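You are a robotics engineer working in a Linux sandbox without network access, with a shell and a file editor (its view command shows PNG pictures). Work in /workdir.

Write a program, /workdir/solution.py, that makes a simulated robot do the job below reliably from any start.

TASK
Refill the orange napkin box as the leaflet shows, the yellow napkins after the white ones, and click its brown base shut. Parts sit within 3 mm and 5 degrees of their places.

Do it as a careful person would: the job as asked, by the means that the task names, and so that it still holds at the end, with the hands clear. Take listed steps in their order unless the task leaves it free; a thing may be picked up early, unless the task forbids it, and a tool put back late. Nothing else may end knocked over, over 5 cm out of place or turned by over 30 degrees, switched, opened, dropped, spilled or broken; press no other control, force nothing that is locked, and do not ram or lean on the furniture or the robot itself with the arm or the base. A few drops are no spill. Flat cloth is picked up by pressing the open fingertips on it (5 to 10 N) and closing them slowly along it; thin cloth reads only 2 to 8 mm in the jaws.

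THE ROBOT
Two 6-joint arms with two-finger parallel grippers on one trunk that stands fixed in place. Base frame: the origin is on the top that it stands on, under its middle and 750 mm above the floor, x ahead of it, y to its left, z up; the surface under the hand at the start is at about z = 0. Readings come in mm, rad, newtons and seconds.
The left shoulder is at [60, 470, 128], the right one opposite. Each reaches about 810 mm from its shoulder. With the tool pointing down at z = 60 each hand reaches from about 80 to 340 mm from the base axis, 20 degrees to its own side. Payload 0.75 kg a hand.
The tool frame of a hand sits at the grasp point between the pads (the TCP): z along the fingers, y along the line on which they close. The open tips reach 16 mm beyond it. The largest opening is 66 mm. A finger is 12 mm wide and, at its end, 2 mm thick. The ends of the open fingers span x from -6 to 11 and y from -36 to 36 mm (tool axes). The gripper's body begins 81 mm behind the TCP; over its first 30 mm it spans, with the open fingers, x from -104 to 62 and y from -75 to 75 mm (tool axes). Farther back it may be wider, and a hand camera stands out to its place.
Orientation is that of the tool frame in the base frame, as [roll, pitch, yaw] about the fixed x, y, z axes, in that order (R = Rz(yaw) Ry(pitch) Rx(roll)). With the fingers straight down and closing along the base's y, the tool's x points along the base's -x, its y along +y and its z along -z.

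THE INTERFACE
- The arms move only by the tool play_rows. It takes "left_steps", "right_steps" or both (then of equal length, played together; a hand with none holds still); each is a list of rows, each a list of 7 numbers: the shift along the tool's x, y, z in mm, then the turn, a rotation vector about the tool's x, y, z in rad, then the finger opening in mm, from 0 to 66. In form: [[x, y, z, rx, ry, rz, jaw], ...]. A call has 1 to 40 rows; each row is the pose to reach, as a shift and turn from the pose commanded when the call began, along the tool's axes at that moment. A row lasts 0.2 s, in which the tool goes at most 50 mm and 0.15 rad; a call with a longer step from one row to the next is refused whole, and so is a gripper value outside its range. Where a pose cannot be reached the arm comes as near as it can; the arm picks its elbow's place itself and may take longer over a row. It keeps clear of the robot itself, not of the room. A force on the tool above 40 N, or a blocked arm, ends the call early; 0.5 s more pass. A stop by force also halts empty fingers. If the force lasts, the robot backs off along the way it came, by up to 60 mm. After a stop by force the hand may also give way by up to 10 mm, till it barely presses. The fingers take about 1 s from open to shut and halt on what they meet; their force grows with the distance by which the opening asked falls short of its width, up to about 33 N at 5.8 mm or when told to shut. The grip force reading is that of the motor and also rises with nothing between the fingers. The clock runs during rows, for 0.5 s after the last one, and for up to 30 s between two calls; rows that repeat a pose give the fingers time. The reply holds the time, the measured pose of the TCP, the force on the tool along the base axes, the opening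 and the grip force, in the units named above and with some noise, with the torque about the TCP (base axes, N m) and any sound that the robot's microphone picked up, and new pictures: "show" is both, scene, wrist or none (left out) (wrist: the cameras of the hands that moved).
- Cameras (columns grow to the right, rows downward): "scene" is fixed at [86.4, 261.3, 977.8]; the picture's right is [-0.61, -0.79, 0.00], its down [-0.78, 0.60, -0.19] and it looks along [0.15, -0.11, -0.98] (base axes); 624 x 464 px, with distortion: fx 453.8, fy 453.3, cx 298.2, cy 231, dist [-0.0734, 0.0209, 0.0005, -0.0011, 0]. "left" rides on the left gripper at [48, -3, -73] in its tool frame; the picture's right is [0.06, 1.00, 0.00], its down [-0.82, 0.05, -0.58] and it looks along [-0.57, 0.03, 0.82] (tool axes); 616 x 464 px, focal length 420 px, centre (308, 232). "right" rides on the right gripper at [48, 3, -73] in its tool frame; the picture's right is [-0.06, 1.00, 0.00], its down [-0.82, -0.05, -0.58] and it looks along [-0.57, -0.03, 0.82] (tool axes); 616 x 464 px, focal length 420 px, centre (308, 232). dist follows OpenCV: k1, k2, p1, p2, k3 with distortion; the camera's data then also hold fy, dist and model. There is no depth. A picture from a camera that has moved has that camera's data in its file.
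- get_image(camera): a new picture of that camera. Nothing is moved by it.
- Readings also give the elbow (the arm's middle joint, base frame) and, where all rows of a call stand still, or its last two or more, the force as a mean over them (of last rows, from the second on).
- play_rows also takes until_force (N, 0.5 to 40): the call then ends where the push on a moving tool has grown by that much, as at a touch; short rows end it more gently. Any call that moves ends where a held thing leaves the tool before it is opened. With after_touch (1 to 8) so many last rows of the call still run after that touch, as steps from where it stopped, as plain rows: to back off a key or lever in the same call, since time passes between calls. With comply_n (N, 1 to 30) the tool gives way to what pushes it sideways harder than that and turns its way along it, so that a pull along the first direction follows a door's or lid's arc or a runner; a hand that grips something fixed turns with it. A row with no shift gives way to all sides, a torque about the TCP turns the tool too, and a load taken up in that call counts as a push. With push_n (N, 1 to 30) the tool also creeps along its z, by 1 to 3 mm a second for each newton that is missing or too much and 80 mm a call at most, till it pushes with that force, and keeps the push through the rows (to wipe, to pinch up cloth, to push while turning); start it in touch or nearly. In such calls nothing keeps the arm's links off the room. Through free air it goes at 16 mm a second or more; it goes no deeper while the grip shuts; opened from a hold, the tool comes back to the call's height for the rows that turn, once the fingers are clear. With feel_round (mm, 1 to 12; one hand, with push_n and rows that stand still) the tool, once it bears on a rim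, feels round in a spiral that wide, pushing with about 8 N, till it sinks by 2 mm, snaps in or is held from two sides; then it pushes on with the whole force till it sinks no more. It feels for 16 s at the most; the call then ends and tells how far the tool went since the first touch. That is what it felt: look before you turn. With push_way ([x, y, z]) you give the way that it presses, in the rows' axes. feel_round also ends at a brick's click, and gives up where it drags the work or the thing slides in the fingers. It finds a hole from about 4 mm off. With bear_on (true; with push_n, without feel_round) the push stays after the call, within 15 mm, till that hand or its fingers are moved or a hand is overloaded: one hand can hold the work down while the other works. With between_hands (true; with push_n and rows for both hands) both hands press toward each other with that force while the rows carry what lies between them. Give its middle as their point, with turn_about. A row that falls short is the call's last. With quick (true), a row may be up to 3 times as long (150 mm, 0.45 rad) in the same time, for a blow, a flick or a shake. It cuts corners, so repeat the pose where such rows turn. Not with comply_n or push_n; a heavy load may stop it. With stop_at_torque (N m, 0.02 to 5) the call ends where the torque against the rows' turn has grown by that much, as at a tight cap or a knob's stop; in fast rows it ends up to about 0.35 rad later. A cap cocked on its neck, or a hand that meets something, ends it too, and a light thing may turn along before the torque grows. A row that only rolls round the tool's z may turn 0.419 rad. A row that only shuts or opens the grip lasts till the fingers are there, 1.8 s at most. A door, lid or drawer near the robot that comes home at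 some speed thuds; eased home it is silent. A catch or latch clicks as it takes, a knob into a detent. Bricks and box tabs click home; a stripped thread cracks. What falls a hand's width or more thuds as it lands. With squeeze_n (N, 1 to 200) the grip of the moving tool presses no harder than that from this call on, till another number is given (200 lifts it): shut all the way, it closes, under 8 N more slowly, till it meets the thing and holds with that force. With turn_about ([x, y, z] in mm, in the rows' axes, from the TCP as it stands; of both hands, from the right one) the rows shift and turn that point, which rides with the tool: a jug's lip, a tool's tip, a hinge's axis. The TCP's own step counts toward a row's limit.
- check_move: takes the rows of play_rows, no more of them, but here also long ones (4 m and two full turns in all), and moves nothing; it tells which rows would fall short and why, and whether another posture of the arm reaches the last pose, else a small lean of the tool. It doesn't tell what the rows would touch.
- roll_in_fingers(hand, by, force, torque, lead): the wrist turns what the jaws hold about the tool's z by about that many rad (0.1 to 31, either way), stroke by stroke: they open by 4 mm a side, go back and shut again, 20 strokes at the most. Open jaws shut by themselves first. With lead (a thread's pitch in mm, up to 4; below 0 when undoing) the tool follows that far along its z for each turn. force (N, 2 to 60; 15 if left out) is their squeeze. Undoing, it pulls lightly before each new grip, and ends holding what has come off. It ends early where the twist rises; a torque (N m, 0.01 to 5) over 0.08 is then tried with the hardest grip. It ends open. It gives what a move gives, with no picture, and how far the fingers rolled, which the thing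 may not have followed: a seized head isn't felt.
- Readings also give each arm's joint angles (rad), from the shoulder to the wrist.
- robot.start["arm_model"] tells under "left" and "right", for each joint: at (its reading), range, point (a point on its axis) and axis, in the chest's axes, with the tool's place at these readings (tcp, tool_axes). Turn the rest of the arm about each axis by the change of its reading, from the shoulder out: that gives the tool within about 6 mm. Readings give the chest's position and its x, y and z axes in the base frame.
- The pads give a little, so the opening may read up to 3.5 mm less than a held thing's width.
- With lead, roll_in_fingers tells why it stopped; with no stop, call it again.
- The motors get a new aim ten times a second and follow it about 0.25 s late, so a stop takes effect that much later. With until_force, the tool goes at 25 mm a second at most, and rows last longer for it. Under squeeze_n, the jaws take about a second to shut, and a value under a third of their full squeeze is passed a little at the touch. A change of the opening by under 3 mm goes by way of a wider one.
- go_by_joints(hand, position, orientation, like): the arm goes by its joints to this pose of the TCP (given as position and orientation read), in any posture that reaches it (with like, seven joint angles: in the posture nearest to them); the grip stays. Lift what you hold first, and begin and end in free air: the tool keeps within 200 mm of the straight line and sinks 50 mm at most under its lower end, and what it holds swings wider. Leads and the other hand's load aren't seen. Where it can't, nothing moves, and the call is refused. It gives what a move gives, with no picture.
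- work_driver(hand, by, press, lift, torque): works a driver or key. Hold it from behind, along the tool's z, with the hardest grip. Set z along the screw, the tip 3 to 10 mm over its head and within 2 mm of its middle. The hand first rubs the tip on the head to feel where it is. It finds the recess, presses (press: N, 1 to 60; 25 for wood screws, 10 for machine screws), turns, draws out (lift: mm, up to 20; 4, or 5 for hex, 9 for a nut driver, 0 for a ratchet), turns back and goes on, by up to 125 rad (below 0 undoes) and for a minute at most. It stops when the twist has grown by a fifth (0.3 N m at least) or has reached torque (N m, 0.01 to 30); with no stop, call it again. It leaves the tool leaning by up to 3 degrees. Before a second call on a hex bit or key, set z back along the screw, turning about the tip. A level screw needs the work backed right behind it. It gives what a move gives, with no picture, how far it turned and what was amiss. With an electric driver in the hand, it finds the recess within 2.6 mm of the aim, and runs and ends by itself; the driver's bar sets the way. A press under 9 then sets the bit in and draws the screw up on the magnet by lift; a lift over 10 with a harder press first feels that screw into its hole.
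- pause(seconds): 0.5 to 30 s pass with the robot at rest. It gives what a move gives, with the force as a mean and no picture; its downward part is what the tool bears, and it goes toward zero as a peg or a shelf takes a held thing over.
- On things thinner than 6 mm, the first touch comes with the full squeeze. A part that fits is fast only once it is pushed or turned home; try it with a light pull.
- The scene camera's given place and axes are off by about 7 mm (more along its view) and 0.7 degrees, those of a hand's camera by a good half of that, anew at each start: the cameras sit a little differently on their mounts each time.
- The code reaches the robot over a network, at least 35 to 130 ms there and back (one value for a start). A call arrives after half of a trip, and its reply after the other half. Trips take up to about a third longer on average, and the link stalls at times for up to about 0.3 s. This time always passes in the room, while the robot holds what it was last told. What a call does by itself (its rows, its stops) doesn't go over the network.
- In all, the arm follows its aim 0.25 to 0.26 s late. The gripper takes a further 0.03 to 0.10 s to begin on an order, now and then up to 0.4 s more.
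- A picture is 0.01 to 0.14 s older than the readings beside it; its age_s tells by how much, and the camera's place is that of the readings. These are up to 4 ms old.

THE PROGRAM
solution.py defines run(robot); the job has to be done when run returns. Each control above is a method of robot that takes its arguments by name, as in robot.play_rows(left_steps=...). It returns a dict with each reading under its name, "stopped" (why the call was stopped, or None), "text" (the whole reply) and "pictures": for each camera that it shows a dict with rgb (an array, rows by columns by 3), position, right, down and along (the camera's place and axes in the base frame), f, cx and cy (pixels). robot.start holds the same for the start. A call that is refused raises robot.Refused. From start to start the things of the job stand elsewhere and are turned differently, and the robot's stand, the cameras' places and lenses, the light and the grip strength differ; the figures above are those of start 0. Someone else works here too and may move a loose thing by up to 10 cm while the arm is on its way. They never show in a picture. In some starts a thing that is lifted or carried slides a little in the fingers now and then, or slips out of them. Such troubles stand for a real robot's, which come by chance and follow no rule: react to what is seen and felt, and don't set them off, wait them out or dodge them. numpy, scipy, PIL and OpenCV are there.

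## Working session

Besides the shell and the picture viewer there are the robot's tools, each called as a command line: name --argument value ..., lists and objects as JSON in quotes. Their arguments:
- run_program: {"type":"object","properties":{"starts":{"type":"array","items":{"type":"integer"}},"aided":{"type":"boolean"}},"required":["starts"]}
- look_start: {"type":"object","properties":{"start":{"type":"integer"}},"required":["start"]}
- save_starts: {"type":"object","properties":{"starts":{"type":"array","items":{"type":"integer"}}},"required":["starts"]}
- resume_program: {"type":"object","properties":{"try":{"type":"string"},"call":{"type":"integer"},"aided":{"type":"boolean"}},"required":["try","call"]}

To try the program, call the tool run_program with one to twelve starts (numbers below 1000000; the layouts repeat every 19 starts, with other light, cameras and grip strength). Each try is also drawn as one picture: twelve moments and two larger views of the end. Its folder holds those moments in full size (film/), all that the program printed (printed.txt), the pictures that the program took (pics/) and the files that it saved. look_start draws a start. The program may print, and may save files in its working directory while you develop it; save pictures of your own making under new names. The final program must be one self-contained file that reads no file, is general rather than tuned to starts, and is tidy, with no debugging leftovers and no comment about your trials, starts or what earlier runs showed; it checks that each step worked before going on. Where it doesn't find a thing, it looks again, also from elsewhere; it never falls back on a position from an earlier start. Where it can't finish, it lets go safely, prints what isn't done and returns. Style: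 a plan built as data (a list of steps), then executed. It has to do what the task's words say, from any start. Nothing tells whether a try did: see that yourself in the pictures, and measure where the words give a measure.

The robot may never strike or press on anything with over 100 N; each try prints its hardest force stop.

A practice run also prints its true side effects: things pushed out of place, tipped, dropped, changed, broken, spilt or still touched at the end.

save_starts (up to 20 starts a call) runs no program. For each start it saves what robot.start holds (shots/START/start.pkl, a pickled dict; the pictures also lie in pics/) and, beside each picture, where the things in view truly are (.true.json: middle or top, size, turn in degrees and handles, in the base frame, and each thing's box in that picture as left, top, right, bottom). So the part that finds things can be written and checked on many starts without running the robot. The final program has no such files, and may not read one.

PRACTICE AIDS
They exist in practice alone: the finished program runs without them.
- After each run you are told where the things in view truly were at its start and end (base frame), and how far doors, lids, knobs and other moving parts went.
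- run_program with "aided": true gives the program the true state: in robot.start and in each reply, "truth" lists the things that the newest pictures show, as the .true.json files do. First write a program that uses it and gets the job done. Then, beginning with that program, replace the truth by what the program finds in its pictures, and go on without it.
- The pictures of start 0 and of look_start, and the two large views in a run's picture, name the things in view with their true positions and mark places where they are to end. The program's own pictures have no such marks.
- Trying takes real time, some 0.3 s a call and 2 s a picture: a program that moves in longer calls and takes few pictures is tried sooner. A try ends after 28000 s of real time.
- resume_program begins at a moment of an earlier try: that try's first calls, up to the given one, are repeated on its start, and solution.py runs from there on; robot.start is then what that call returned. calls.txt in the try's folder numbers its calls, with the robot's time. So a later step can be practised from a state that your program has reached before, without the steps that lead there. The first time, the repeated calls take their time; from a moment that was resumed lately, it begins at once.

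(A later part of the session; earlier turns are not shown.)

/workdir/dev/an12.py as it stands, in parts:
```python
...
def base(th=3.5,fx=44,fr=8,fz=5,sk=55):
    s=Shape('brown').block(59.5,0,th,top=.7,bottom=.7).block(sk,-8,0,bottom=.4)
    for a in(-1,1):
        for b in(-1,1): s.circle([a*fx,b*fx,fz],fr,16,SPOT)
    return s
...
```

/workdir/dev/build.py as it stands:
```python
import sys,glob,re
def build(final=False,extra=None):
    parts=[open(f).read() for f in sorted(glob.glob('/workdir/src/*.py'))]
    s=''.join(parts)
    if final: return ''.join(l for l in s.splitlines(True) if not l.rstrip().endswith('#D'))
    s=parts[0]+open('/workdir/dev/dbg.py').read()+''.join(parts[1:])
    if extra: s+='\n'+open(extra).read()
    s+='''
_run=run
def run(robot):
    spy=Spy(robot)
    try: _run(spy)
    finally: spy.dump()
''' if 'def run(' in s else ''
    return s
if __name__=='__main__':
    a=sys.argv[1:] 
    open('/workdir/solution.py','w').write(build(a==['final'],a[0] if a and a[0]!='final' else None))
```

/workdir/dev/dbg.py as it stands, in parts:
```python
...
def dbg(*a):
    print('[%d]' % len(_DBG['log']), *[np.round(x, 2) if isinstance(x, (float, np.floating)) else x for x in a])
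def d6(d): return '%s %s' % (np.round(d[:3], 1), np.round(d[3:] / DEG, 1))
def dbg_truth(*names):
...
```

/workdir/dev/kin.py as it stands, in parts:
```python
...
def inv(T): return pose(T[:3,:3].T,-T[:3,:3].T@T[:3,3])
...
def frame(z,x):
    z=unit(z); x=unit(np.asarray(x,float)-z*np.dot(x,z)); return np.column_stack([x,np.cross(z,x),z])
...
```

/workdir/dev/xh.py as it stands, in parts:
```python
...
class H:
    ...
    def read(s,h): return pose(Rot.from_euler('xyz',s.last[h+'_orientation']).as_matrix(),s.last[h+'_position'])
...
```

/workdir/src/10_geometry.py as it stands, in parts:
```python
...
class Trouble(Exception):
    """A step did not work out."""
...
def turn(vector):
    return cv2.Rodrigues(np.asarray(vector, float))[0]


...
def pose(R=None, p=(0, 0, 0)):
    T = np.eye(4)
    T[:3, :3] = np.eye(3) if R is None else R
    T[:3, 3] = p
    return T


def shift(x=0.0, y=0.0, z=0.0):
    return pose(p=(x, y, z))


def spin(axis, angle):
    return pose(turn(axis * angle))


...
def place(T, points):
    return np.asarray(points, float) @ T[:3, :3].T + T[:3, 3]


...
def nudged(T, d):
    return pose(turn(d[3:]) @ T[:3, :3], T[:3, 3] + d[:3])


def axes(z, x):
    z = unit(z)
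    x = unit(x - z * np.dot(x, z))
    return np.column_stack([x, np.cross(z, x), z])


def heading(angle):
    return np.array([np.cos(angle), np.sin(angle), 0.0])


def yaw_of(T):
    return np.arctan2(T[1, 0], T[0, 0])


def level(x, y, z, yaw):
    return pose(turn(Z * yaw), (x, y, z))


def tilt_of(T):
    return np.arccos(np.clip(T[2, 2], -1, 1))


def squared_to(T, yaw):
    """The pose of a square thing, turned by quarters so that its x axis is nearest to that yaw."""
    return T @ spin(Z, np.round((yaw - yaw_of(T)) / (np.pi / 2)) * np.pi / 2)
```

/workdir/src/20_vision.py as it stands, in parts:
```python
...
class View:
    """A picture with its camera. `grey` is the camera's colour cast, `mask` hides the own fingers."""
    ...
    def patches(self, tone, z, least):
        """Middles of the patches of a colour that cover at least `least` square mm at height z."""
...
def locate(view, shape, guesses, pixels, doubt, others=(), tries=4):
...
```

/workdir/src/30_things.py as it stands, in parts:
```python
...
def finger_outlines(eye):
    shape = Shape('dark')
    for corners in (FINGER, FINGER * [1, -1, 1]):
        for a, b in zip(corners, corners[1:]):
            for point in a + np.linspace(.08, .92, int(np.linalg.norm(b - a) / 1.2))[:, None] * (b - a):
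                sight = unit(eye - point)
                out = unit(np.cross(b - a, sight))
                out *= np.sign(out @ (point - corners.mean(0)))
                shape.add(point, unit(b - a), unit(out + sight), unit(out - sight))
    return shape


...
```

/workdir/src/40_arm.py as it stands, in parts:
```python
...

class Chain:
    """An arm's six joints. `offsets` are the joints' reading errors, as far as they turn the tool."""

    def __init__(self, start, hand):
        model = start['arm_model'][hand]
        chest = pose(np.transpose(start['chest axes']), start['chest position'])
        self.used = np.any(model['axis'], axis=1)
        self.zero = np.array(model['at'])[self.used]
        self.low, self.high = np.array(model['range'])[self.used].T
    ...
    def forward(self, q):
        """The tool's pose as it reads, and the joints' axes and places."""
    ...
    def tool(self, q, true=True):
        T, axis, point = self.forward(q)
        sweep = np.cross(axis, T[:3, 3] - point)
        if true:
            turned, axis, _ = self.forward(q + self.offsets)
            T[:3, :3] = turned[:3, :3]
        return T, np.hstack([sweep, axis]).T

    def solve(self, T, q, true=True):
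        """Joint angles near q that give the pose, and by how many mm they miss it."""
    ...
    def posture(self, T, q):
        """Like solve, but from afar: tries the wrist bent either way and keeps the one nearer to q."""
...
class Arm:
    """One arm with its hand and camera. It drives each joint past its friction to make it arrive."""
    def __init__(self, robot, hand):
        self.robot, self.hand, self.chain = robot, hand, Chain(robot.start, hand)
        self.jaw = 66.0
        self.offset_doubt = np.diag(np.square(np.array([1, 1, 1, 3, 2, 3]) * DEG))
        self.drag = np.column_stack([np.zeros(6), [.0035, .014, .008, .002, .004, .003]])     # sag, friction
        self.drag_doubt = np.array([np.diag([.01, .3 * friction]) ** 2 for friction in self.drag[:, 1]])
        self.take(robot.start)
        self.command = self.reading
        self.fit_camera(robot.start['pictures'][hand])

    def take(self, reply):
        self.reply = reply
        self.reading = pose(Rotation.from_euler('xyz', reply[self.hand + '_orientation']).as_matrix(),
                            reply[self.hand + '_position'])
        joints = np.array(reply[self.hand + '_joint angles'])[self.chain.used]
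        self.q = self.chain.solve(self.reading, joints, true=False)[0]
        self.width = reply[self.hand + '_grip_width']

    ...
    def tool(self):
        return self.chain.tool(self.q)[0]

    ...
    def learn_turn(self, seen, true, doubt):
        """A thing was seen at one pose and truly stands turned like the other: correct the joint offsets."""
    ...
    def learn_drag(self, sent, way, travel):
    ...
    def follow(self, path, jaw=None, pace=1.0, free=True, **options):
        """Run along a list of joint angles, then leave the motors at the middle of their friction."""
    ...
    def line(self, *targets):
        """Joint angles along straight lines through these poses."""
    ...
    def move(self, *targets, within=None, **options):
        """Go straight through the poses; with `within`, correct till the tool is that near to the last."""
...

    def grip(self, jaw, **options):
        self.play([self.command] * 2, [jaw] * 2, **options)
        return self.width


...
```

```bash
cd /workdir && python3 - <<'E'
s=open('src/40_arm.py').read()
s=s.replace('''    def grip(self, jaw, **options):''','''    def swing(self, q):
        """Go to a posture by the joints, in free air."""
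        before, way = self.q, np.sign(q - self.q) * (np.abs(q - self.q) > .01)
        sent = q + self.drag[:, 0] + self.drag[:, 1] * way
        T, like = self.chain.forward(sent)[0], np.zeros(7)
        like[self.chain.used] = sent
        self.take(self.robot.go_by_joints(
            hand=self.hand, position=T[:3, 3].tolist(), like=like.tolist(),
            orientation=Rotation.from_matrix(T[:3, :3]).as_euler('xyz').tolist()))
        self.command = T
        dbg('  swing', self.hand, (self.q / DEG).round(), (self.q - q) * 1000, self.reply['time_s'])  #D
        if self.reply['stopped']:
            self.command = self.reading
            raise Trouble(f'the {self.hand} arm was stopped: {self.reply["stopped"]}')
        self.learn_drag(sent, way, np.abs(q - before).max())

    def travel(self, T, q, height, load=np.zeros((0, 3))):
        """Go to pose T in a posture near q, with hand and load above that height on the way."""
        body = np.vstack([HAND, load])
        ends = self.tool, T
        for extra in (0, 25, 50, 80, 120):
            start, end = (shift(z=max(0, height + extra - place(E, body)[:, 2].min())) @ E for E in ends)
            first, last = self.chain.solve(start, self.q)[0], self.chain.solve(end, q)[0]
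            lowest = min(place(self.chain.tool(k)[0], body)[:, 2].min() for k in np.linspace(first, last, 12))
            if lowest > height - 8:
                break
        if start[2, 3] > ends[0][2, 3] + 3:
            self.follow(np.linspace(self.q, first, 2)[1:] if start[2, 3] < ends[0][2, 3] + 15 else self.line(start))
        self.swing(last)
        self.move(T)

    def grip(self, jaw, **options):''')
s=s.replace('''class Chain:''','''# Points on the outside of a hand, in the tool's frame: fingertips, rail, camera mounts and wrist.
HAND = np.array([[4, y, 16] for y in (-35, 35)]
                + [[x, y, z] for x in (-35, 0, 35) for y in (-75, 0, 75) for z in (-81, -111)]
                + [[x, y, z] for x in (-104, 62) for y in (-25, 25) for z in (-81, -135)]
                + [[x, y, z] for x in (-35, 35) for y in (-35, 35) for z in (-170, -225)], float)


class Chain:''')
open('src/40_arm.py','w').write(s)
E
cat > src/50_job.py <<'E'

# ---------------------------------------------------------------- finding things

STANDING = spin(Y, np.pi / 2) @ shift(z=-WAD_THICK / 2)     # a wad in the rack, from its middle: x points down


def levelled(T):
    """The nearest level pose."""
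    return pose(turn(np.cross(T[:3, 2], Z) / np.sinc(tilt_of(T) / np.pi)) @ T[:3, :3], T[:3, 3])


def looking(target, azimuth, elevation, distance):
    """The tool pose from which its camera sees the target from that direction and distance."""
    ahead, pitch = heading(azimuth), elevation + 35 * DEG
    sight = ahead * np.cos(elevation) - Z * np.sin(elevation)
    R = axes(ahead * np.cos(pitch) - Z * np.sin(pitch), -ahead * np.sin(pitch) - Z * np.cos(pitch))
    return pose(R, target - sight * (distance - 87))


def spot(view, shape, z, middle, slack=3):
    """Search a whole picture for a level thing whose origin is at height z and its middle at `middle`."""
    best = Fit(np.eye(4))
    for p in view.patches(shape.tone, middle, 2000):
        if 80 < p[0] < 520 and -330 < p[1] < 650:
            guesses = [level(p[0], p[1], z, yaw * DEG) for yaw in range(0, 90, 9)]
            pixels = 45 * view.f[0] / np.linalg.norm(p - view.eye)
            fit = locate(view, shape, guesses, pixels, [20, 20, slack, slack / 300, slack / 300, .2], tries=2)
            best = max(best, fit, key=lambda f: f.merit)
    return best


def around(T, lifts=(0,), yaws=(0,), tilts=(0,)):
    return [nudged(T, np.r_[0, 0, z, a * DEG, b * DEG, yaw * DEG])
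            for z in lifts for yaw in yaws for a in tilts for b in tilts]


class Job:
    def __init__(self, robot):
        self.robot = robot
        self.left, self.right = Arm(robot, 'left'), Arm(robot, 'right')
        self.box = self.base = self.held = None
        self.mismatch = np.zeros(6)

    def room(self, arm, q, other=None):
        """How far a posture keeps the hand from the trunk, the leaflet and the other hand."""
        T, _, joints = arm.chain.forward(q)
        points = np.vstack([place(T, HAND), np.linspace(joints[2], joints[4], 5)])
        spare = [np.hypot(points[:, 0], points[:, 1]).min() - 70,
                 (self.base[0, 3] + 115 + .5 * points[:, 2] - points[:, 0]).min()]
        if other is not None:
            spare.append(np.linalg.norm(points[:, None] - place(other, HAND), axis=2).min() - 30)
        return min(spare)

    def strain(self, arm, poses, other=None):
        """The posture for the first pose, and a cost for passing through all: low where the arm is at ease."""
        first, cost = arm.chain.posture(poses[0], arm.q)
        q = first
        for T in poses:
            before, (q, miss) = q, arm.chain.solve(T, q)
            limit = np.minimum(q - arm.chain.low, arm.chain.high - q).min()
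            cost = max(cost, miss + 12 * max(0, .45 - abs(q[4])) + 8 * max(0, .35 - limit)
                       + max(0, .9 - q[2]) + max(0, 40 - self.room(arm, q, other)) / 8
                       + .2 * abs(q[3]) + np.abs(q - before).max())
        return first, cost

    def choose(self, arm, options, other=None):
        """Of several (poses, tag, penalty), the tag and first posture of the easiest."""
        rated = [self.strain(arm, poses, other) + (tag, penalty) for poses, tag, penalty in options]
        q, cost, tag, _ = min(rated, key=lambda r: r[1] + r[3])
        dbg('choose', arm.hand, np.array([r[1] + r[3] for r in rated]), (q / DEG).round())  #D
        if cost > 15:
            raise Trouble(f'the {arm.hand} arm cannot get there')
        return tag, q

    def go_look(self, arm, target, azimuths, elevation, distance, other=None, height=150):
        options = [([looking(target, a, elevation, distance)], a, .2 * k) for k, a in enumerate(azimuths)]
        azimuth, q = self.choose(arm, options, other)
        arm.travel(looking(target, azimuth, elevation, distance), q, height)

    def sight(self, arm, shape, T, yaw_doubt=1.0):
        """Find a level thing with a hand's camera, and correct that arm's joint offsets by it."""
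        view = arm.view()
        fit = locate(view, shape, around(T, (-15, 0, 15), (-8, 0, 8), (-4, 4)), 130, [40, 40, 25, .1, .1, .2])
        dbg('sight', arm.hand, fit.share, fit.count, d6(gap(fit.T, T)))  #D
        if fit.share < .5:
            raise Trouble('not seen')
        seen = squared_to(fit.T, yaw_of(T))
        return levelled(arm.learn_turn(seen, T, [.3 * DEG, .3 * DEG, yaw_doubt]))

    def survey(self):
        view = View(self.robot.start['pictures']['scene'])
        self.box, self.base = levelled(spot(view, BOX, 0, 35).T), levelled(spot(view, BASE, PEDESTAL, 41).T)
        self.base = squared_to(self.base, np.pi / 2)
        for arm in (self.left, self.right):
            arm.swing(arm.q)
        self.go_look(self.right, place(self.box, 40 * Z), [90 * DEG, 60 * DEG, 120 * DEG], 50 * DEG, 300)
        self.box = self.sight(self.right, BOX, self.box, .8 * DEG)
        self.go_look(self.left, self.base[:3, 3], [-90 * DEG, -60 * DEG], 50 * DEG, 300, self.right.tool)
        self.base = self.sight(self.left, BASE, self.base, .8 * DEG)
        dbg('offsets', self.left.chain.offsets / DEG, self.right.chain.offsets / DEG)  #D

    # ------------------------------------------------------------ steering a held part over the box

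    def watch(self, shape):
        """The held part's pose in the box's frame, as the right camera sees the two."""
        view = self.right.view()
        carried = self.left.tool @ self.held
        guess = nudged(carried, self.mismatch)
        hand = (FINGER_BLOCKS, guess @ inv(self.held))
        box = locate(view, BOX, around(self.box, (-8, 0, 8), (-3, 0, 3)), 50, [15, 15, 15, .02, .02, .1],
                     [(shape.solids, guess), hand], tries=2)
        part = locate(view, shape, around(guess, (-10, 0, 10), (-4, 0, 4), (-2, 2)), 60, [15, 15, 15, .1, .1, .1],
                      [(BOX_WALLS, box.T), hand])
        dbg('watch', box.share, box.count, d6(gap(box.T, self.box)), '|', part.share, part.count, d6(gap(part.T, guess)))  #D
        if box.share < .4 or part.share < .4:
            raise Trouble('lost sight')
        self.box, self.mismatch = box.T, gap(part.T, carried)
        return inv(self.box) @ part.T

    def tool_for(self, goal):
        """The left tool's pose that puts the held part at that pose in the box's frame."""
        return nudged(self.box @ goal, -self.mismatch) @ inv(self.held)

    def steer(self, shape, goal, within):
        for _ in range(5):
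            miss = gap(goal, self.watch(shape))
            dbg('steer miss', d6(miss))  #D
            if np.linalg.norm(miss[:3]) < within and np.linalg.norm(miss[3:]) < within / 60:
                return
            self.left.move(self.tool_for(goal))

    # ------------------------------------------------------------ wads

    def load_wad(self, tone, slot, layer):
        left, shape = self.left, WADS[tone]
        slope, pivot, air = EXP[layer][:3]
        floor = FLOOR + layer * WAD_THICK
        rest = shift(INSIDE - pivot, 0, floor + air) @ spin(Y, slope * DEG) @ shift(x=-WAD_HALF)
        hover = shift(-8, 0, RIM + 25 - floor) @ rest
        wad = level(*place(self.base, X * slot)[:2], 61, yaw_of(self.base) + np.pi / 2) @ spin(X, np.pi / 2) @ spin(Z, -np.pi / 2) @ shift(z=-7)
        options = []
        for lean in (0, 20, -20):
            grasp = (wad @ shift(15 - WAD_HALF, 0, 7) @ spin(Z, lean * DEG)
                     @ pose(axes(X, Y)) @ shift(-4, 0, -16.4))
            if grasp[0, 0] > 0:
                grasp = grasp @ shift(x=4) @ spin(Z, np.pi) @ shift(x=-4)
            for flip in (np.eye(4), shift(z=WAD_THICK) @ spin(X, np.pi)):
                held = inv(grasp) @ wad @ flip
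                for quarter in range(4):
                    box = self.box @ spin(Z, quarter * np.pi / 2)
                    if box[1, 0] < -.3:
                        options.append(([box @ T @ inv(held) for T in (hover, rest)], (box, held, flip), abs(lean) / 30))
        (self.box, self.held, flip), q = self.choose(left, options)
        wad = wad @ flip
        azimuth = yaw_of(self.box) + np.pi
        self.go_look(self.right, place(self.box, 60 * Z), azimuth + np.array([0, 20, -20, 40, -40, 60, -60]) * DEG,
                     48 * DEG, 280, self.tool_for(hover))
        self.box = self.sight(self.right, BOX, self.box)

        above = shift(z=75) @ wad @ inv(self.held)
        left.travel(above, left.chain.posture(above, np.zeros(6))[0], 135)
        left.grip(66)
        fit = locate(left.view(), shape, around(wad, (-8, 0, 8), (-4, 0, 4)), 55, [15, 15, 6, .01, .01, .1])
        dbg('wad', fit.share, fit.count, d6(gap(fit.T, wad)))  #D
        if fit.share < .4:
            raise Trouble('no wad')
        grasp = fit.T @ inv(self.held)
        left.move(shift(z=25) @ grasp, jaw=36, within=1.5)
        left.move(grasp, within=1.5)
        dbg('width', left.grip(0))  #D
        left.move(shift(z=125) @ grasp)
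        load = place(self.held, [[WAD_HALF, y, z] for y in (-WAD_HALF, WAD_HALF) for z in (0, WAD_THICK)])
        left.travel(self.tool_for(hover), q, 130, load)
        dbg('width', left.width)  #D
        self.steer(shape, hover, 4)
        low = shift(-3, 0, RIM - 5 - floor) @ rest
        left.move(self.tool_for(low))
        self.steer(shape, low, 1.5)
        low = shift(0, 0, 6) @ rest
        left.move(self.tool_for(low))
        self.steer(shape, low, 1)
        left.move(self.tool_for(rest))
        dbg('rest', d6(gap(self.watch(shape), rest)))  #D
        back = -(self.box @ rest)[:3, 0]
        left.grip(EXP[layer][3])
        self.right.view()
        left.move(shift(*back * 25) @ left.tool, pace=.4)
        left.move(shift(*back * 40 + Z * 40) @ left.tool)
        self.measure(shape, floor)

    def measure(self, shape, z):
        view = self.right.view()
        box = locate(view, BOX, around(self.box, (-8, 0, 8), (-3, 0, 3)), 50, [15, 15, 15, .02, .02, .1], tries=2)
        part = locate(view, shape, [box.T @ shift(z=z)], 12, [5, 5, .3, .01, .01, .1], [(BOX_WALLS, box.T)])
        dbg('MEASURE', box.share, part.share, part.count, d6(gap(inv(box.T) @ part.T, shift(z=z))), 'box moved', d6(gap(box.T, self.box)))  #D
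        dbg_truth('wad', 'lifter', 'brown')  #D


FINGER_BLOCKS = [((-8, -20, -10), (16, 20, 18)), ((-22, -38, -81), (24, 38, -10)), ((-104, -75, -140), (62, 75, -81))]
EXP = [(40, 10, 1, 30), (34, 9, 1, 30), (28, 7.5, 1, 30)]


def run(robot):
    job = Job(robot)
    job.survey()
    job.load_wad('white', 284, 0)
    job.load_wad('white', 332, 1)
    job.load_wad('yellow', 236, 2)
E
python3 dev/build.py && cat > dev/fake.py <<'E'
exec(open('dev/lib.py').read())
import types
st=pickle.load(open('shots/0/start.pkl','rb'))
r=types.SimpleNamespace(start=st)
j=Job(r)
b=level(326,152,38,89*DEG)
wad = level(*place(b, X * 284)[:2], 61, yaw_of(b) + np.pi / 2) @ spin(X, np.pi / 2) @ spin(Z, -np.pi / 2) @ shift(z=-7)
print(wad.round(2))
E
python3 dev/fake.py
```

```text
[0] left fingers 0.57 [1.2 0.9 2.8] [ 0.1 -0.   0.1]
[0] right fingers 0.43 [ 2.3  0.1 -4.4] [-0.  0. -0.]
[[ -0.   -1.    0.  330.8]
 [  0.    0.    1.  429. ]
 [ -1.    0.    0.   61. ]
 [  0.    0.    0.    1. ]]
```

```bash
cd /workdir && sed -i 's/shape.add(point, unit(b - a), unit(out + sight), unit(out - sight))/shape.add(point, unit(b - a), unit(out + sight), unit(out - sight), kind=CREASE)/' src/30_things.py && python3 dev/build.py && python3 - <<'E'
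exec(open('/workdir/dev/lib.py').read())
import types
for s in range(19):
    st=pickle.load(open(f'shots/{s}/start.pkl','rb')); j=Job(types.SimpleNamespace(start=st))
E
```

```text
[0] left fingers 1.0 [1.3 0.9 2.8] [ 0.1 -0.1  0.1]
[0] right fingers 0.96 [ 2.2  0.1 -4.3] [-0.  -0.1 -0. ]
[0] left fingers 0.99 [-0.1  3.1  0.1] [-0.  -0.2  0.1]
[0] right fingers 0.67 [-4.5  1.8  0.3] [-0.1 -0.   0.2]
[0] left fingers 0.97 [-0.3 -0.4  5.7] [-0.2  0.   0.5]
[0] right fingers 0.94 [-1.7 -1.4 -0.3] [ 0.  -0.  -0.2]
[0] left fingers 0.95 [-2.  -0.3  5.5] [ 0.1 -0.1  0.1]
[0] right fingers 0.95 [ 0.6 -0.8  5.2] [ 0.1 -0.2 -0.3]
[0] left fingers 0.96 [ 0.2 -4.  -2. ] [ 0.1 -0.1  0.1]
[0] right fingers 0.93 [ 0.7 -2.5  5.1] [ 0.3 -0.2 -0.6]
[0] left fingers 0.97 [-1.9  4.9  2.7] [-0.3 -0.1  0.6]
[0] right fingers 0.94 [-1.5 -2.8 -5.6] [-0.1 -0.  -0. ]
[0] left fingers 0.97 [-2.1 -4.1  5. ] [ 0.1 -0.   0.1]
[0] right fingers 0.68 [-3.3  2.1 -3.7] [ 0.  -0.1 -0. ]
[0] left fingers 0.99 [-0.7  0.4  7.5] [ 0.2 -0.1 -0.1]
[0] right fingers 0.9 [-4.3 -2.9 -2. ] [-0.1 -0.1  0.1]
[0] left fingers 0.97 [-2.   0.6 -1.1] [ 0.2 -0.1 -0.3]
[0] right fingers 0.92 [-1.5  0.7  3.8] [-0.1 -0.1  0. ]
[0] left fingers 0.99 [-5.2 -0.3  6.8] [ 0.3 -0.2 -0.4]
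[0] right fingers 0.83 [ 4.6 -1.9 -2.1] [-0.  -0.1 -0.2]
[0] left fingers 0.96 [ 3.9 -0.3 -1.2] [ 0.  -0.2  0. ]
[0] right fingers 0.98 [ 3.8 -2.1 -0.7] [ 0.1 -0.1  0. ]
[0] left fingers 0.63 [ 4.3  0.2 -1.7] [ 0.1 -0.1 -0.5]
[0] right fingers 0.94 [ 3.3 -0.1 -6.7] [ 0.1 -0.1 -0.1]
[0] left fingers 0.89 [ 0.7 -0.7  4.3] [ 0.  -0.2  0.1]
[0] right fingers 0.98 [-6.7 -5.   6.7] [ 0.  -0.1 -0.2]
[0] left fingers 0.96 [-1.5 -2.6  0.9] [-0.  -0.2  0.2]
[0] right fingers 0.88 [ 0.8  1.3 -1.2] [ 0.1  0.  -0.2]
[0] left fingers 0.98 [-1.6  3.5  4.4] [0. 0. 0.]
[0] right fingers 0.95 [5.5 1.3 3.2] [-0.1 -0.1 -0.2]
[0] left fingers 0.98 [ 0.4  2.9 -2. ] [-0.2 -0.1  0.4]
[0] right fingers 0.96 [1.3 3.4 1.5] [ 0.1 -0.1 -0.3]
[0] left fingers 0.98 [ 4.3  0.4 -2. ] [ 0.2 -0.  -0.2]
[0] right fingers 0.91 [2.5 1.3 0.4] [-0.1 -0.1  0.2]
[0] left fingers 0.97 [-8.  -1.9  5.1] [ 0.1 -0.1 -0. ]
[0] right fingers 0.91 [ 1.1  0.3 -1.3] [-0.2 -0.2  0.3]
[0] left fingers 0.97 [-4.8  3.1 -0.5] [ 0.1 -0.   0.1]
[0] right fingers 0.95 [ 0.9  3.  -2.3] [ 0.  -0.1 -0. ]
```

run_program --starts '[0]' --aided true

```text
start 0: the program crashed; ended at 126 s after 100 calls; force stops 0; side effects: nb wad2 is still touched; picture: runs/006_start0/film.png
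truly, at the start (base frame, mm): orange napkin box middle [305.0, -72.0, 30.0], turned -120.0 degrees; white napkin wad middle [334.0, 483.0, 61.0], turned -90.0 degrees; white napkin wad middle [333.0, 435.0, 61.0], turned -90.0 degrees; yellow napkin wad middle [332.0, 388.0, 61.0], turned -90.0 degrees; lifter plate middle [297.0, 307.0, 15.0], turned -174.0 degrees; brown snap base middle [326.0, 152.0, 36.0], turned -91.0 degrees; standing paper napkin middle [349.0, -240.0, 90.0], its own corners [[348.0, -208.0, 40.0], [353.0, -272.0, 40.0], [355.0, -282.0, 138.0], [342.0, -198.0, 138.0]], 8% lying open; full napkin box middle [350.0, -240.0, 35.0], turned -82.0 degrees; full napkin box base middle [350.0, -240.0, 7.0], turned -82.0 degrees; napkin box leaflet middle [581.0, 111.0, 133.0], turned -98.0 degrees; refill board middle [330.0, 294.0, 19.0], turned -91.0 degrees; napkin box base middle [504.0, 435.0, 7.0], turned -88.0 degrees; salt shaker middle [570.0, -200.0, 44.0], turned -90.0 degrees; pepper shaker middle [580.0, -270.0, 44.0], turned -90.0 degrees
truly, at the end (base frame, mm): orange napkin box middle [302.0, -76.0, 30.0], turned -120.0 degrees; white napkin wad middle [304.0, -74.0, 23.0], turned -120.0 degrees; yellow napkin wad middle [331.0, 388.0, 187.0], turned -71.0 degrees; lifter plate middle [297.0, 307.0, 15.0], turned -174.0 degrees; brown snap base middle [326.0, 152.0, 36.0], turned -91.0 degrees; standing paper napkin middle [349.0, -240.0, 90.0], its own corners [[348.0, -208.0, 40.0], [353.0, -272.0, 40.0], [355.0, -282.0, 138.0], [342.0, -198.0, 138.0]], 8% lying open; full napkin box middle [350.0, -240.0, 35.0], turned -82.0 degrees; boxed napkin stack middle [350.0, -240.0, 22.0]; full napkin box base middle [350.0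, -240.0, 7.0], turned -82.0 degrees; refill board middle [330.0, 294.0, 19.0], turned -91.0 degrees; napkin box base middle [504.0, 435.0, 7.0], turned -88.0 degrees; open paper napkin middle [340.0, -480.0, 1.0], its own corners [[243.0, -368.0, 0.0], [228.0, -577.0, 0.0], [437.0, -592.0, 0.0], [452.0, -383.0, 0.0]], 100% lying open; salt shaker middle [570.0, -200.0, 44.0], turned -90.0 degrees; pepper shaker middle [580.0, -270.0, 44.0], turned -90.0 degrees; napkin box middle [662.0, 415.0, 30.0], turned -95.0 degrees; napkin box leaflet middle [581.0, 111.0, 133.0], turned -98.0 degrees
 0.97 62.23 [-0.  -0.2  0.2] [-0.3 -0.3 -0.3]
[80] rest [-0.2  0.1 -0.3] [ 0.4 -0.1 -0.2]
[85] MEASURE 0.99 1.0 72.0 [-2.4  0.3 -0.1] [-0.1 -0.  -0.1] box moved [-0.3 -0.1 -0.3] [-0.4  0.4  0.1]
[85]    truth white napkin wad rel [ 2.  2. 23.] yaw 0.0 tilt 0 box [302.0, -76.0, 30.0] -120.0
[85]    truth white napkin wad rel [2. 2. 9.] yaw 0.0 tilt 0 box [302.0, -76.0, 30.0] -120.0
[85] choose left [0.5 7.6 0.9 6.4 1.2 9.6 6.4 1.7 5.  3.9 1.2 8.9] [  46.   34.   77. -116.  -67.  -14.]
[85] choose right [0.  0.2 0.4 0.6 0.8 1.  1.2] [ 55. -11. 108.   5.  76.   2.]
[86]   swing right [ 55. -11. 108.   5.  76.   2.] [-4.   7.8 -7.1  2.5  3.2  4.7] 105.8
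[88] sight right 0.99 143.07 [ 1.2 -0.   1.5] [-0.4  0.4 -0. ]
[90]   swing left [ 18. -13. 110.  -3.  82.  14.] [ -0.6 -19.   -6.    8.7   1.2  -5. ] 111.3
[93] wad 0.95 41.0 [ 0.2 -0.3 -5.3] [-0.  -0.  -0.2]
[94]   miss left [0.4 0.2 0.8] [-0.1 -0.2 -0.1]
[95]   miss left [ 0.4 -0.5  1.2] [-0.2 -0.2 -0.1]
[96]   miss left [ 0.2 -0.1 -1.7] [ 0.1  0.4 -0.1]
[97]   miss left [ 0.3 -0.5  0.8] [-0.1 -0.2 -0. ]
[98] width 12.8
Traceback (most recent call last):
  File "solution.py", line 882, in run
    try: _run(spy)
         ~~~~^^^^^
  File "solution.py", line 877, in run
    job.load_wad('yellow', 236, 2)
    ~~~~~~~~~~~~^^^^^^^^^^^^^^^^^^
  File "solution.py", line 842, in load_wad
    left.travel(self.tool_for(hover), q, 130, load)
    ~~~~~~~~~~~^^^^^^^^^^^^^^^^^^^^^^^^^^^^^^^^^^^^
  File "solution.py", line 656, in travel
    self.swing(last)
    ~~~~~~~~~~^^^^^^
  File "solution.py", line 634, in swing
    self.take(self.robot.go_by_joints(
              ~~~~~~~~~~~~~~~~~~~~~~~^
  File "solution.py", line 127, in g
    r = f(**k); _DBG['log'].append((name, k, r))
Refused: it found no way there; nothing moved
```

```bash
cd /workdir && cat runs/006_start0/printed.txt | cut -c1-200 | head -120; ls runs/006_start0
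```

```text
[0] left fingers 1.0 [1.3 0.9 2.8] [ 0.1 -0.1  0.1]
[0] right fingers 0.96 [ 2.2  0.1 -4.3] [-0.  -0.1 -0. ]
[1]   swing left [ 13. -19.  90.  -0. 109.  13.] [ 2.1 -1.   1.2 -3.8 -1.4 -0.3] 1.5
[2]   swing right [ 64.  42.  26.   0. 113.  63.] [ 0.9  7.6  4.   0.5  1.  -0.1] 2.3
[2] choose right [0.  0.2 0.4] [ 46.  -4. 100.   3.  81. -45.]
[3]   swing right [ 46.  -3. 100.   4.  81. -45.] [-0.7 17.6  6.5  1.4 -0.  -2. ] 4.6
[5] sight right 0.9 129.94 [13.9 10.8  4.7] [ 4.7  2.5 -7.9]
[5] choose left [0.  0.2] [ 33. -10. 107.   4.  81. -57.]
[6]   swing left [ 33.  -9. 107.   4.  80. -57.] [-1.8 11.9  8.8 -0.2 -2.4  3.9] 8.1
[8] sight left 0.81 168.14 [13.  16.3 -9.4] [ 3.6 -1.9 -2.9]
[8] offsets [-0.2 -0.1 -0.1  4.  -0.4  2. ] [ 0.7  0.3  0.3 -4.7  1.4 -6.2]
[8] choose left [ 0.6  5.3  0.4  4.7  1.4  6.5  5.8  4.5 10.6  4.   1.2  6.4] [50. 35. 65. 47. 70.  3.]
[8] choose right [0.  0.2 0.4 0.6 0.8 2.1 1.9] [ 55. -12. 109.   5.  73.   2.]
[9]   swing right [ 55. -12. 109.   5.  73.   2.] [ 0.6 -5.1  1.7 -1.9 -1.  -0.5] 11.6
[11] sight right 1.0 144.0 [-0.8 -3.4  0.7] [-2.6  1.   0.1]
[12]   swing left [  9. -14. 112.  -4.  82.   5.] [ 4.3 -4.5 -0.7 -3.1  1.  -3.7] 15.0
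[15] wad 0.6 25.77 [-0.  -0.2 -3.8] [-0.  -0.  -0.1]
[16]   miss left [ 0.9 -1.1  0.4] [ 0.  -0.3 -0.3]
[17]   miss left [0.4 0.7 0.1] [-0.1 -0.   0.1]
[18]   miss left [ 0.5 -0.6  0.3] [ 0.1  0.  -0. ]
[19] width 12.7
[21]   swing left [49. 34. 57. 44. 76. 10.] [  1.   10.3  -1.3 -10.9   4.2   9.1] 29.2
[22] width 12.7
[23] watch 0.99 77.1 [0.2 0.  0.1] [-0.3 -0.1 -0.1] | 0.57 59.07 [ 0.1  2.3 11.4] [-3.2  1.  -0.6]
[23] steer miss [  1.   -0.2 -11.7] [-0.7  3.2  0.2]
[25] watch 0.97 77.0 [-0.  -0.1 -0.2] [-0.  0. -0.] | 0.76 73.52 [-1.4 -1.7 -0.6] [ 1.7 -0.7  0.5]
[25] steer miss [-1.7  0.2  0.3] [ 0.3 -1.8 -0.5]
[27] watch 0.94 68.0 [-0.1 -0.1 -0.1] [-0.1  0.   0. ] | 0.82 79.98 [ 0.8 -1.  -0.4] [0.  0.  0.1]
[27] steer miss [-1.8 -1.8  1.1] [-0.  -0.2 -0.1]
[29] watch 0.94 70.26 [-0.  -0.1 -0.1] [-0.1  0.  -0. ] | 0.82 80.61 [-0.1 -0.3 -0.1] [0.1 0.1 0. ]
[29] steer miss [-0.   0.5  4.9] [ 0.3 -0.2  0.1]
[31] watch 0.92 69.76 [-0.  -0.1 -0.1] [-0.1  0.1  0. ] | 0.83 81.53 [-0.   0.3  0.1] [-0.   0.1  0. ]
[31] steer miss [0.5 1.1 5. ] [ 0.4 -0.2  0. ]
[33] watch 0.92 68.26 [-0.  -0.1 -0. ] [-0.1  0.  -0. ] | 0.8 77.97 [-0.  -0.1  0.1] [-0.2 -0.1 -0.1]
[33] steer miss [ 0.  -0.7  1.6] [-0.1 -0.1  0.1]
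[35] watch 0.93 68.73 [ 0.  -0.  -0.1] [-0. -0. -0.] | 0.82 80.12 [ 0.1  0.3 -0.4] [ 0.1 -0.4 -0.3]
[35] steer miss [ 0.4 -0.3  2. ] [-0.3 -0.4  0.3]
[38] watch 0.93 91.93 [-1.4 -2.4 -0.3] [-0.  -0.   0.1] | 0.94 57.51 [ 0.6 -1.3 -0.7] [ 0.1 -0.1 -0.2]
[38] steer miss [ 0.3 -1.1 -3.8] [-0.4  0.   0.3]
[40] watch 0.92 95.56 [-0.2 -0.1 -0.1] [0.  0.1 0.1] | 0.97 59.01 [-0.1 -0.3  0.1] [0.4 0.5 0.7]
[40] steer miss [ 0.6 -0.2  2.3] [ 0.7 -0.4 -0.9]
[42] watch 0.92 94.35 [-0.  -0.  -0.1] [-0.  0. -0.] | 0.95 59.14 [-0.2  0.1 -0.3] [-0.  -0.3 -0.4]
[42] steer miss [ 0.5 -0.5  0.8] [-0.4 -0.1  0.2]
[44] watch 0.92 92.4 [-0.3 -0.8 -0. ] [-0.  -0.1 -0.4] | 0.96 59.48 [0.2 0.1 0.1] [-0.4 -0.2 -0.4]
[44] steer miss [ 0.2 -0.9 -3.3] [-0.4  0.4  0.3]
[46] watch 0.93 94.76 [-0.3 -0.2 -0.1] [0.  0.1 0.1] | 0.97 60.11 [ 0.  -0.2 -0.1] [-0.1  0.4  0.4]
[46] steer miss [ 0.4  0.2 -0.3] [ 0.2  0.2 -0.2]
[48] watch 0.89 113.31 [-0.2 -0.1 -0.2] [-0.2  0.3  0. ] | 0.97 58.47 [-0.3 -0.2 -0.2] [0.7 0.1 0.4]
[48] rest [-0.2 -0.1 -0. ] [-0.3  0.9  0.3]
[53] MEASURE 0.99 0.58 37.0 [ 0.6  0.3 -0.1] [-0.  -0.1 -0. ] box moved [-0.  -0.1 -0.3] [-0.2  0.1  0. ]
[53]    truth white napkin wad rel [2. 2. 9.] yaw 0.0 tilt 0 box [303.0, -75.0, 30.0] -120.0
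[53] choose left [ 0.6  6.2  0.4  5.2  1.3  7.9  6.3  3.3 32.4  3.4  1.2  7.4] [47. 35. 69. 56. 69. -5.]
[53] choose right [0.  0.2 0.4 0.6 0.8 1.  1.2] [ 55. -11. 107.   5.  76.   2.]
[54]   swing right [ 55. -11. 108.   5.  76.   3.] [ 0.5 -0.7  2.9 -3.1 -3.2  5.4] 64.3
[56] sight right 0.99 142.89 [0.3 0.5 1.4] [ 0.1 -0.1  0. ]
[58]   swing left [ -1. -15. 112.  -3.  82.  -5.] [ -1.7 -20.8  -3.5  12.1  -1.5  -3.9] 69.6
[61] wad 0.59 24.66 [-1.  -0.5  0.1] [0. 0. 0.]
[62]   miss left [ 0.  -0.4  0.2] [-0.  -0.1  0. ]
[63]   miss left [ 1.6 -0.3 -0.3] [-0.  -0.2  0.2]
[64]   miss left [ 0.1 -0.5  0.1] [-0.   0.2  0.1]
[65] width 12.6
[68]   swing left [48. 33. 58. 49. 77.  8.] [ -0.    6.9   0.7 -14.1   3.2   2.7] 85.8
[69] width 12.6
[70] watch 0.98 76.74 [-1.1 -0.1 -1.3] [-0.4 -0.1  0. ] | 0.58 59.31 [-2.3  0.5 -1.3] [-1.   0.1 -0.2]
[70] steer miss [-0.7 -1.8 -0.5] [-0.4  0.8  0.1]
[72] watch 0.92 65.32 [-0.  -0.  -0.1] [-0.1  0.  -0. ] | 0.71 68.5 [ 0.2 -1.2 -0.4] [0.2 0.1 0.2]
[72] steer miss [-2.7 -0.6 -1.6] [ 0.2 -0.1 -0.2]
[74] watch 0.91 68.22 [-0. -0. -0.] [-0.1  0.  -0. ] | 0.74 76.94 [ 0.  -0.  -0.1] [-0.1 -0.1 -0.1]
[74] steer miss [0.1 0.  1.1] [ 0.1  0.1 -0.1]
[76] watch 0.92 89.09 [-0.5 -0.7 -0.1] [0. 0. 0.] | 0.91 59.27 [ 0.4 -0.8 -0.5] [ 0.1 -0.4 -0.3]
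[76] steer miss [ 0.  -1.1 -1.4] [-0.3 -0.1  0.1]
[78] watch 0.91 90.93 [-0.3 -0.4 -0. ] [-0.  -0.   0.2] | 0.94 61.87 [-0.  -0.1 -0.1] [0.4 0.4 0.3]
[78] steer miss [-0.  -0.6  0.7] [ 0.3 -0.1 -0.3]
[80] watch 0.9 94.99 [-0.1  0.  -0. ] [ 0. -0.  0.] | 0.97 62.23 [-0.  -0.2  0.2] [-0.3 -0.3 -0.3]
[80] rest [-0.2  0.1 -0.3] [ 0.4 -0.1 -0.2]
[85] MEASURE 0.99 1.0 72.0 [-2.4  0.3 -0.1] [-0.1 -0.  -0.1] box moved [-0.3 -0.1 -0.3] [-0.4  0.4  0.1]
[85]    truth white napkin wad rel [ 2.  2. 23.] yaw 0.0 tilt 0 box [302.0, -76.0, 30.0] -120.0
[85]    truth white napkin wad rel [2. 2. 9.] yaw 0.0 tilt 0 box [302.0, -76.0, 30.0] -120.0
[85] choose left [0.5 7.6 0.9 6.4 1.2 9.6 6.4 1.7 5.  3.9 1.2 8.9] [  46.   34.   77. -116.  -67.  -14.]
[85] choose right [0.  0.2 0.4 0.6 0.8 1.  1.2] [ 55. -11. 108.   5.  76.   2.]
[86]   swing right [ 55. -11. 108.   5.  76.   2.] [-4.   7.8 -7.1  2.5  3.2  4.7] 105.8
[88] sight right 0.99 143.07 [ 1.2 -0.   1.5] [-0.4  0.4 -0. ]
[90]   swing left [ 18. -13. 110.  -3.  82.  14.] [ -0.6 -19.   -6.    8.7   1.2  -5. ] 111.3
[93] wad 0.95 41.0 [ 0.2 -0.3 -5.3] [-0.  -0.  -0.2]
[94]   miss left [0.4 0.2 0.8] [-0.1 -0.2 -0.1]
[95]   miss left [ 0.4 -0.5  1.2] [-0.2 -0.2 -0.1]
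[96]   miss left [ 0.2 -0.1 -1.7] [ 0.1  0.4 -0.1]
[97]   miss left [ 0.3 -0.5  0.8] [-0.1 -0.2 -0. ]
[98] width 12.8
Traceback (most recent call last):
  File "solution.py", line 882, in run
    try: _run(spy)
         ~~~~^^^^^
  File "solution.py", line 877, in run
    job.load_wad('yellow', 236, 2)
    ~~~~~~~~~~~~^^^^^^^^^^^^^^^^^^
  File "solution.py", line 842, in load_wad
    left.travel(self.tool_for(hover), q, 130, load)
    ~~~~~~~~~~~^^^^^^^^^^^^^^^^^^^^^^^^^^^^^^^^^^^^
  File "solution.py", line 656, in travel
    self.swing(last)
    ~~~~~~~~~~^^^^^^
  File "solution.py", line 634, in swing
    self.take(self.robot.go_by_joints(
              ~~~~~~~~~~~~~~~~~~~~~~~^
  File "solution.py", line 127, in g
    r = f(**k); _DBG['log'].append((name, k, r))
calls.txt
film
film.png
fit_001_c000.jpg
fit_002_c000.jpg
fit_003_c000.jpg
fit_004_c005.jpg
fit_005_c008.jpg
fit_006_c011.jpg
fit_007_c015.jpg
fit_008_c023.jpg
fit_009_c025.jpg
fit_010_c027.jpg
fit_011_c029.jpg
fit_012_c031.jpg
fit_013_c033.jpg
fit_014_c035.jpg
fit_015_c038.jpg
fit_016_c040.jpg
fit_017_c042.jpg
fit_018_c044.jpg
fit_019_c046.jpg
fit_020_c048.jpg
fit_021_c053.jpg
fit_022_c056.jpg
fit_023_c061.jpg
fit_024_c070.jpg
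fit_025_c072.jpg
fit_026_c074.jpg
fit_027_c076.jpg
fit_028_c078.jpg
fit_029_c080.jpg
fit_030_c085.jpg
fit_031_c088.jpg
fit_032_c093.jpg
log.pkl
pics
printed.txt
solution.py
```

View /workdir/runs/006_start0/film.png

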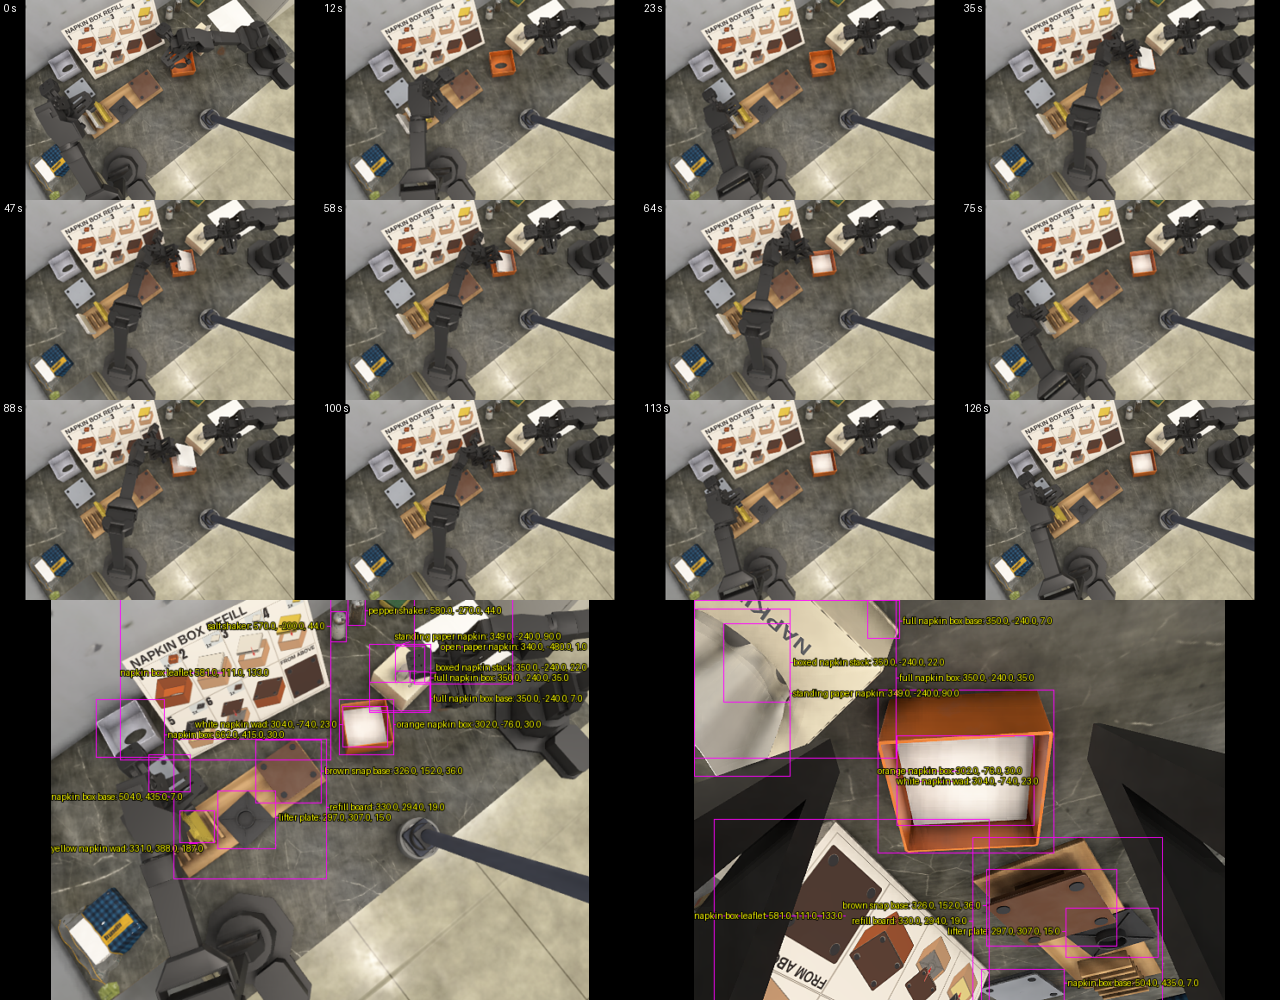

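```bash
cd /workdir && cat > dev/fs.py <<'E'
import sys,glob
from PIL import Image,ImageDraw
# fs.py run cols scale n1 n2 ... : sheet of fit pictures (rotated), n = fit number; 'pNNN_cam' = raw picture
run,cols,scale=sys.argv[1],int(sys.argv[2]),float(sys.argv[3]); d=glob.glob('/workdir/runs/'+run+'*')[0]
fs=[]
crop=None
for n in sys.argv[4:]:
    if n.startswith('crop='): crop=[float(x) for x in n[5:].split(',')]; continue
    fs+=sorted(glob.glob(d+'/pics/'+n[1:]+'*.png')) if n[0]=='p' else sorted(glob.glob(d+'/fit_*_c%03d.jpg'%int(n[1:]))) if n[0]=='c' else glob.glob(d+'/fit_%03d_*.jpg'%int(n))
ims=[]
for f in fs:
    a=Image.open(f).convert('RGB')
    if a.size[0] in(616,1232): a=a.rotate(180)
    if crop and 'scene' not in f: a=a.crop([int(c*s) for c,s in zip(crop,a.size*2)]); w,h=616*(crop[2]-crop[0]),464*(crop[3]-crop[1])
    else: w,h=616,464
    a=a.resize((int(w*scale),int(h*scale)),Image.LANCZOS); ImageDraw.Draw(a).text((3,3),f.split('/')[-1],fill=(0,255,0)); ims.append(a)
w,h=ims[0].size
im=Image.new('RGB',(w*min(cols,len(ims)),h*((len(ims)+cols-1)//cols)))
for i,a in enumerate(ims): im.paste(a.resize((w,h)),(w*(i%cols),h*(i//cols)))
im.save('/workdir/v/a.png')
E
python3 dev/fs.py 006 3 0.85 7 8 10 15 20 p049 21 30 32
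```

```text
(no output)
```

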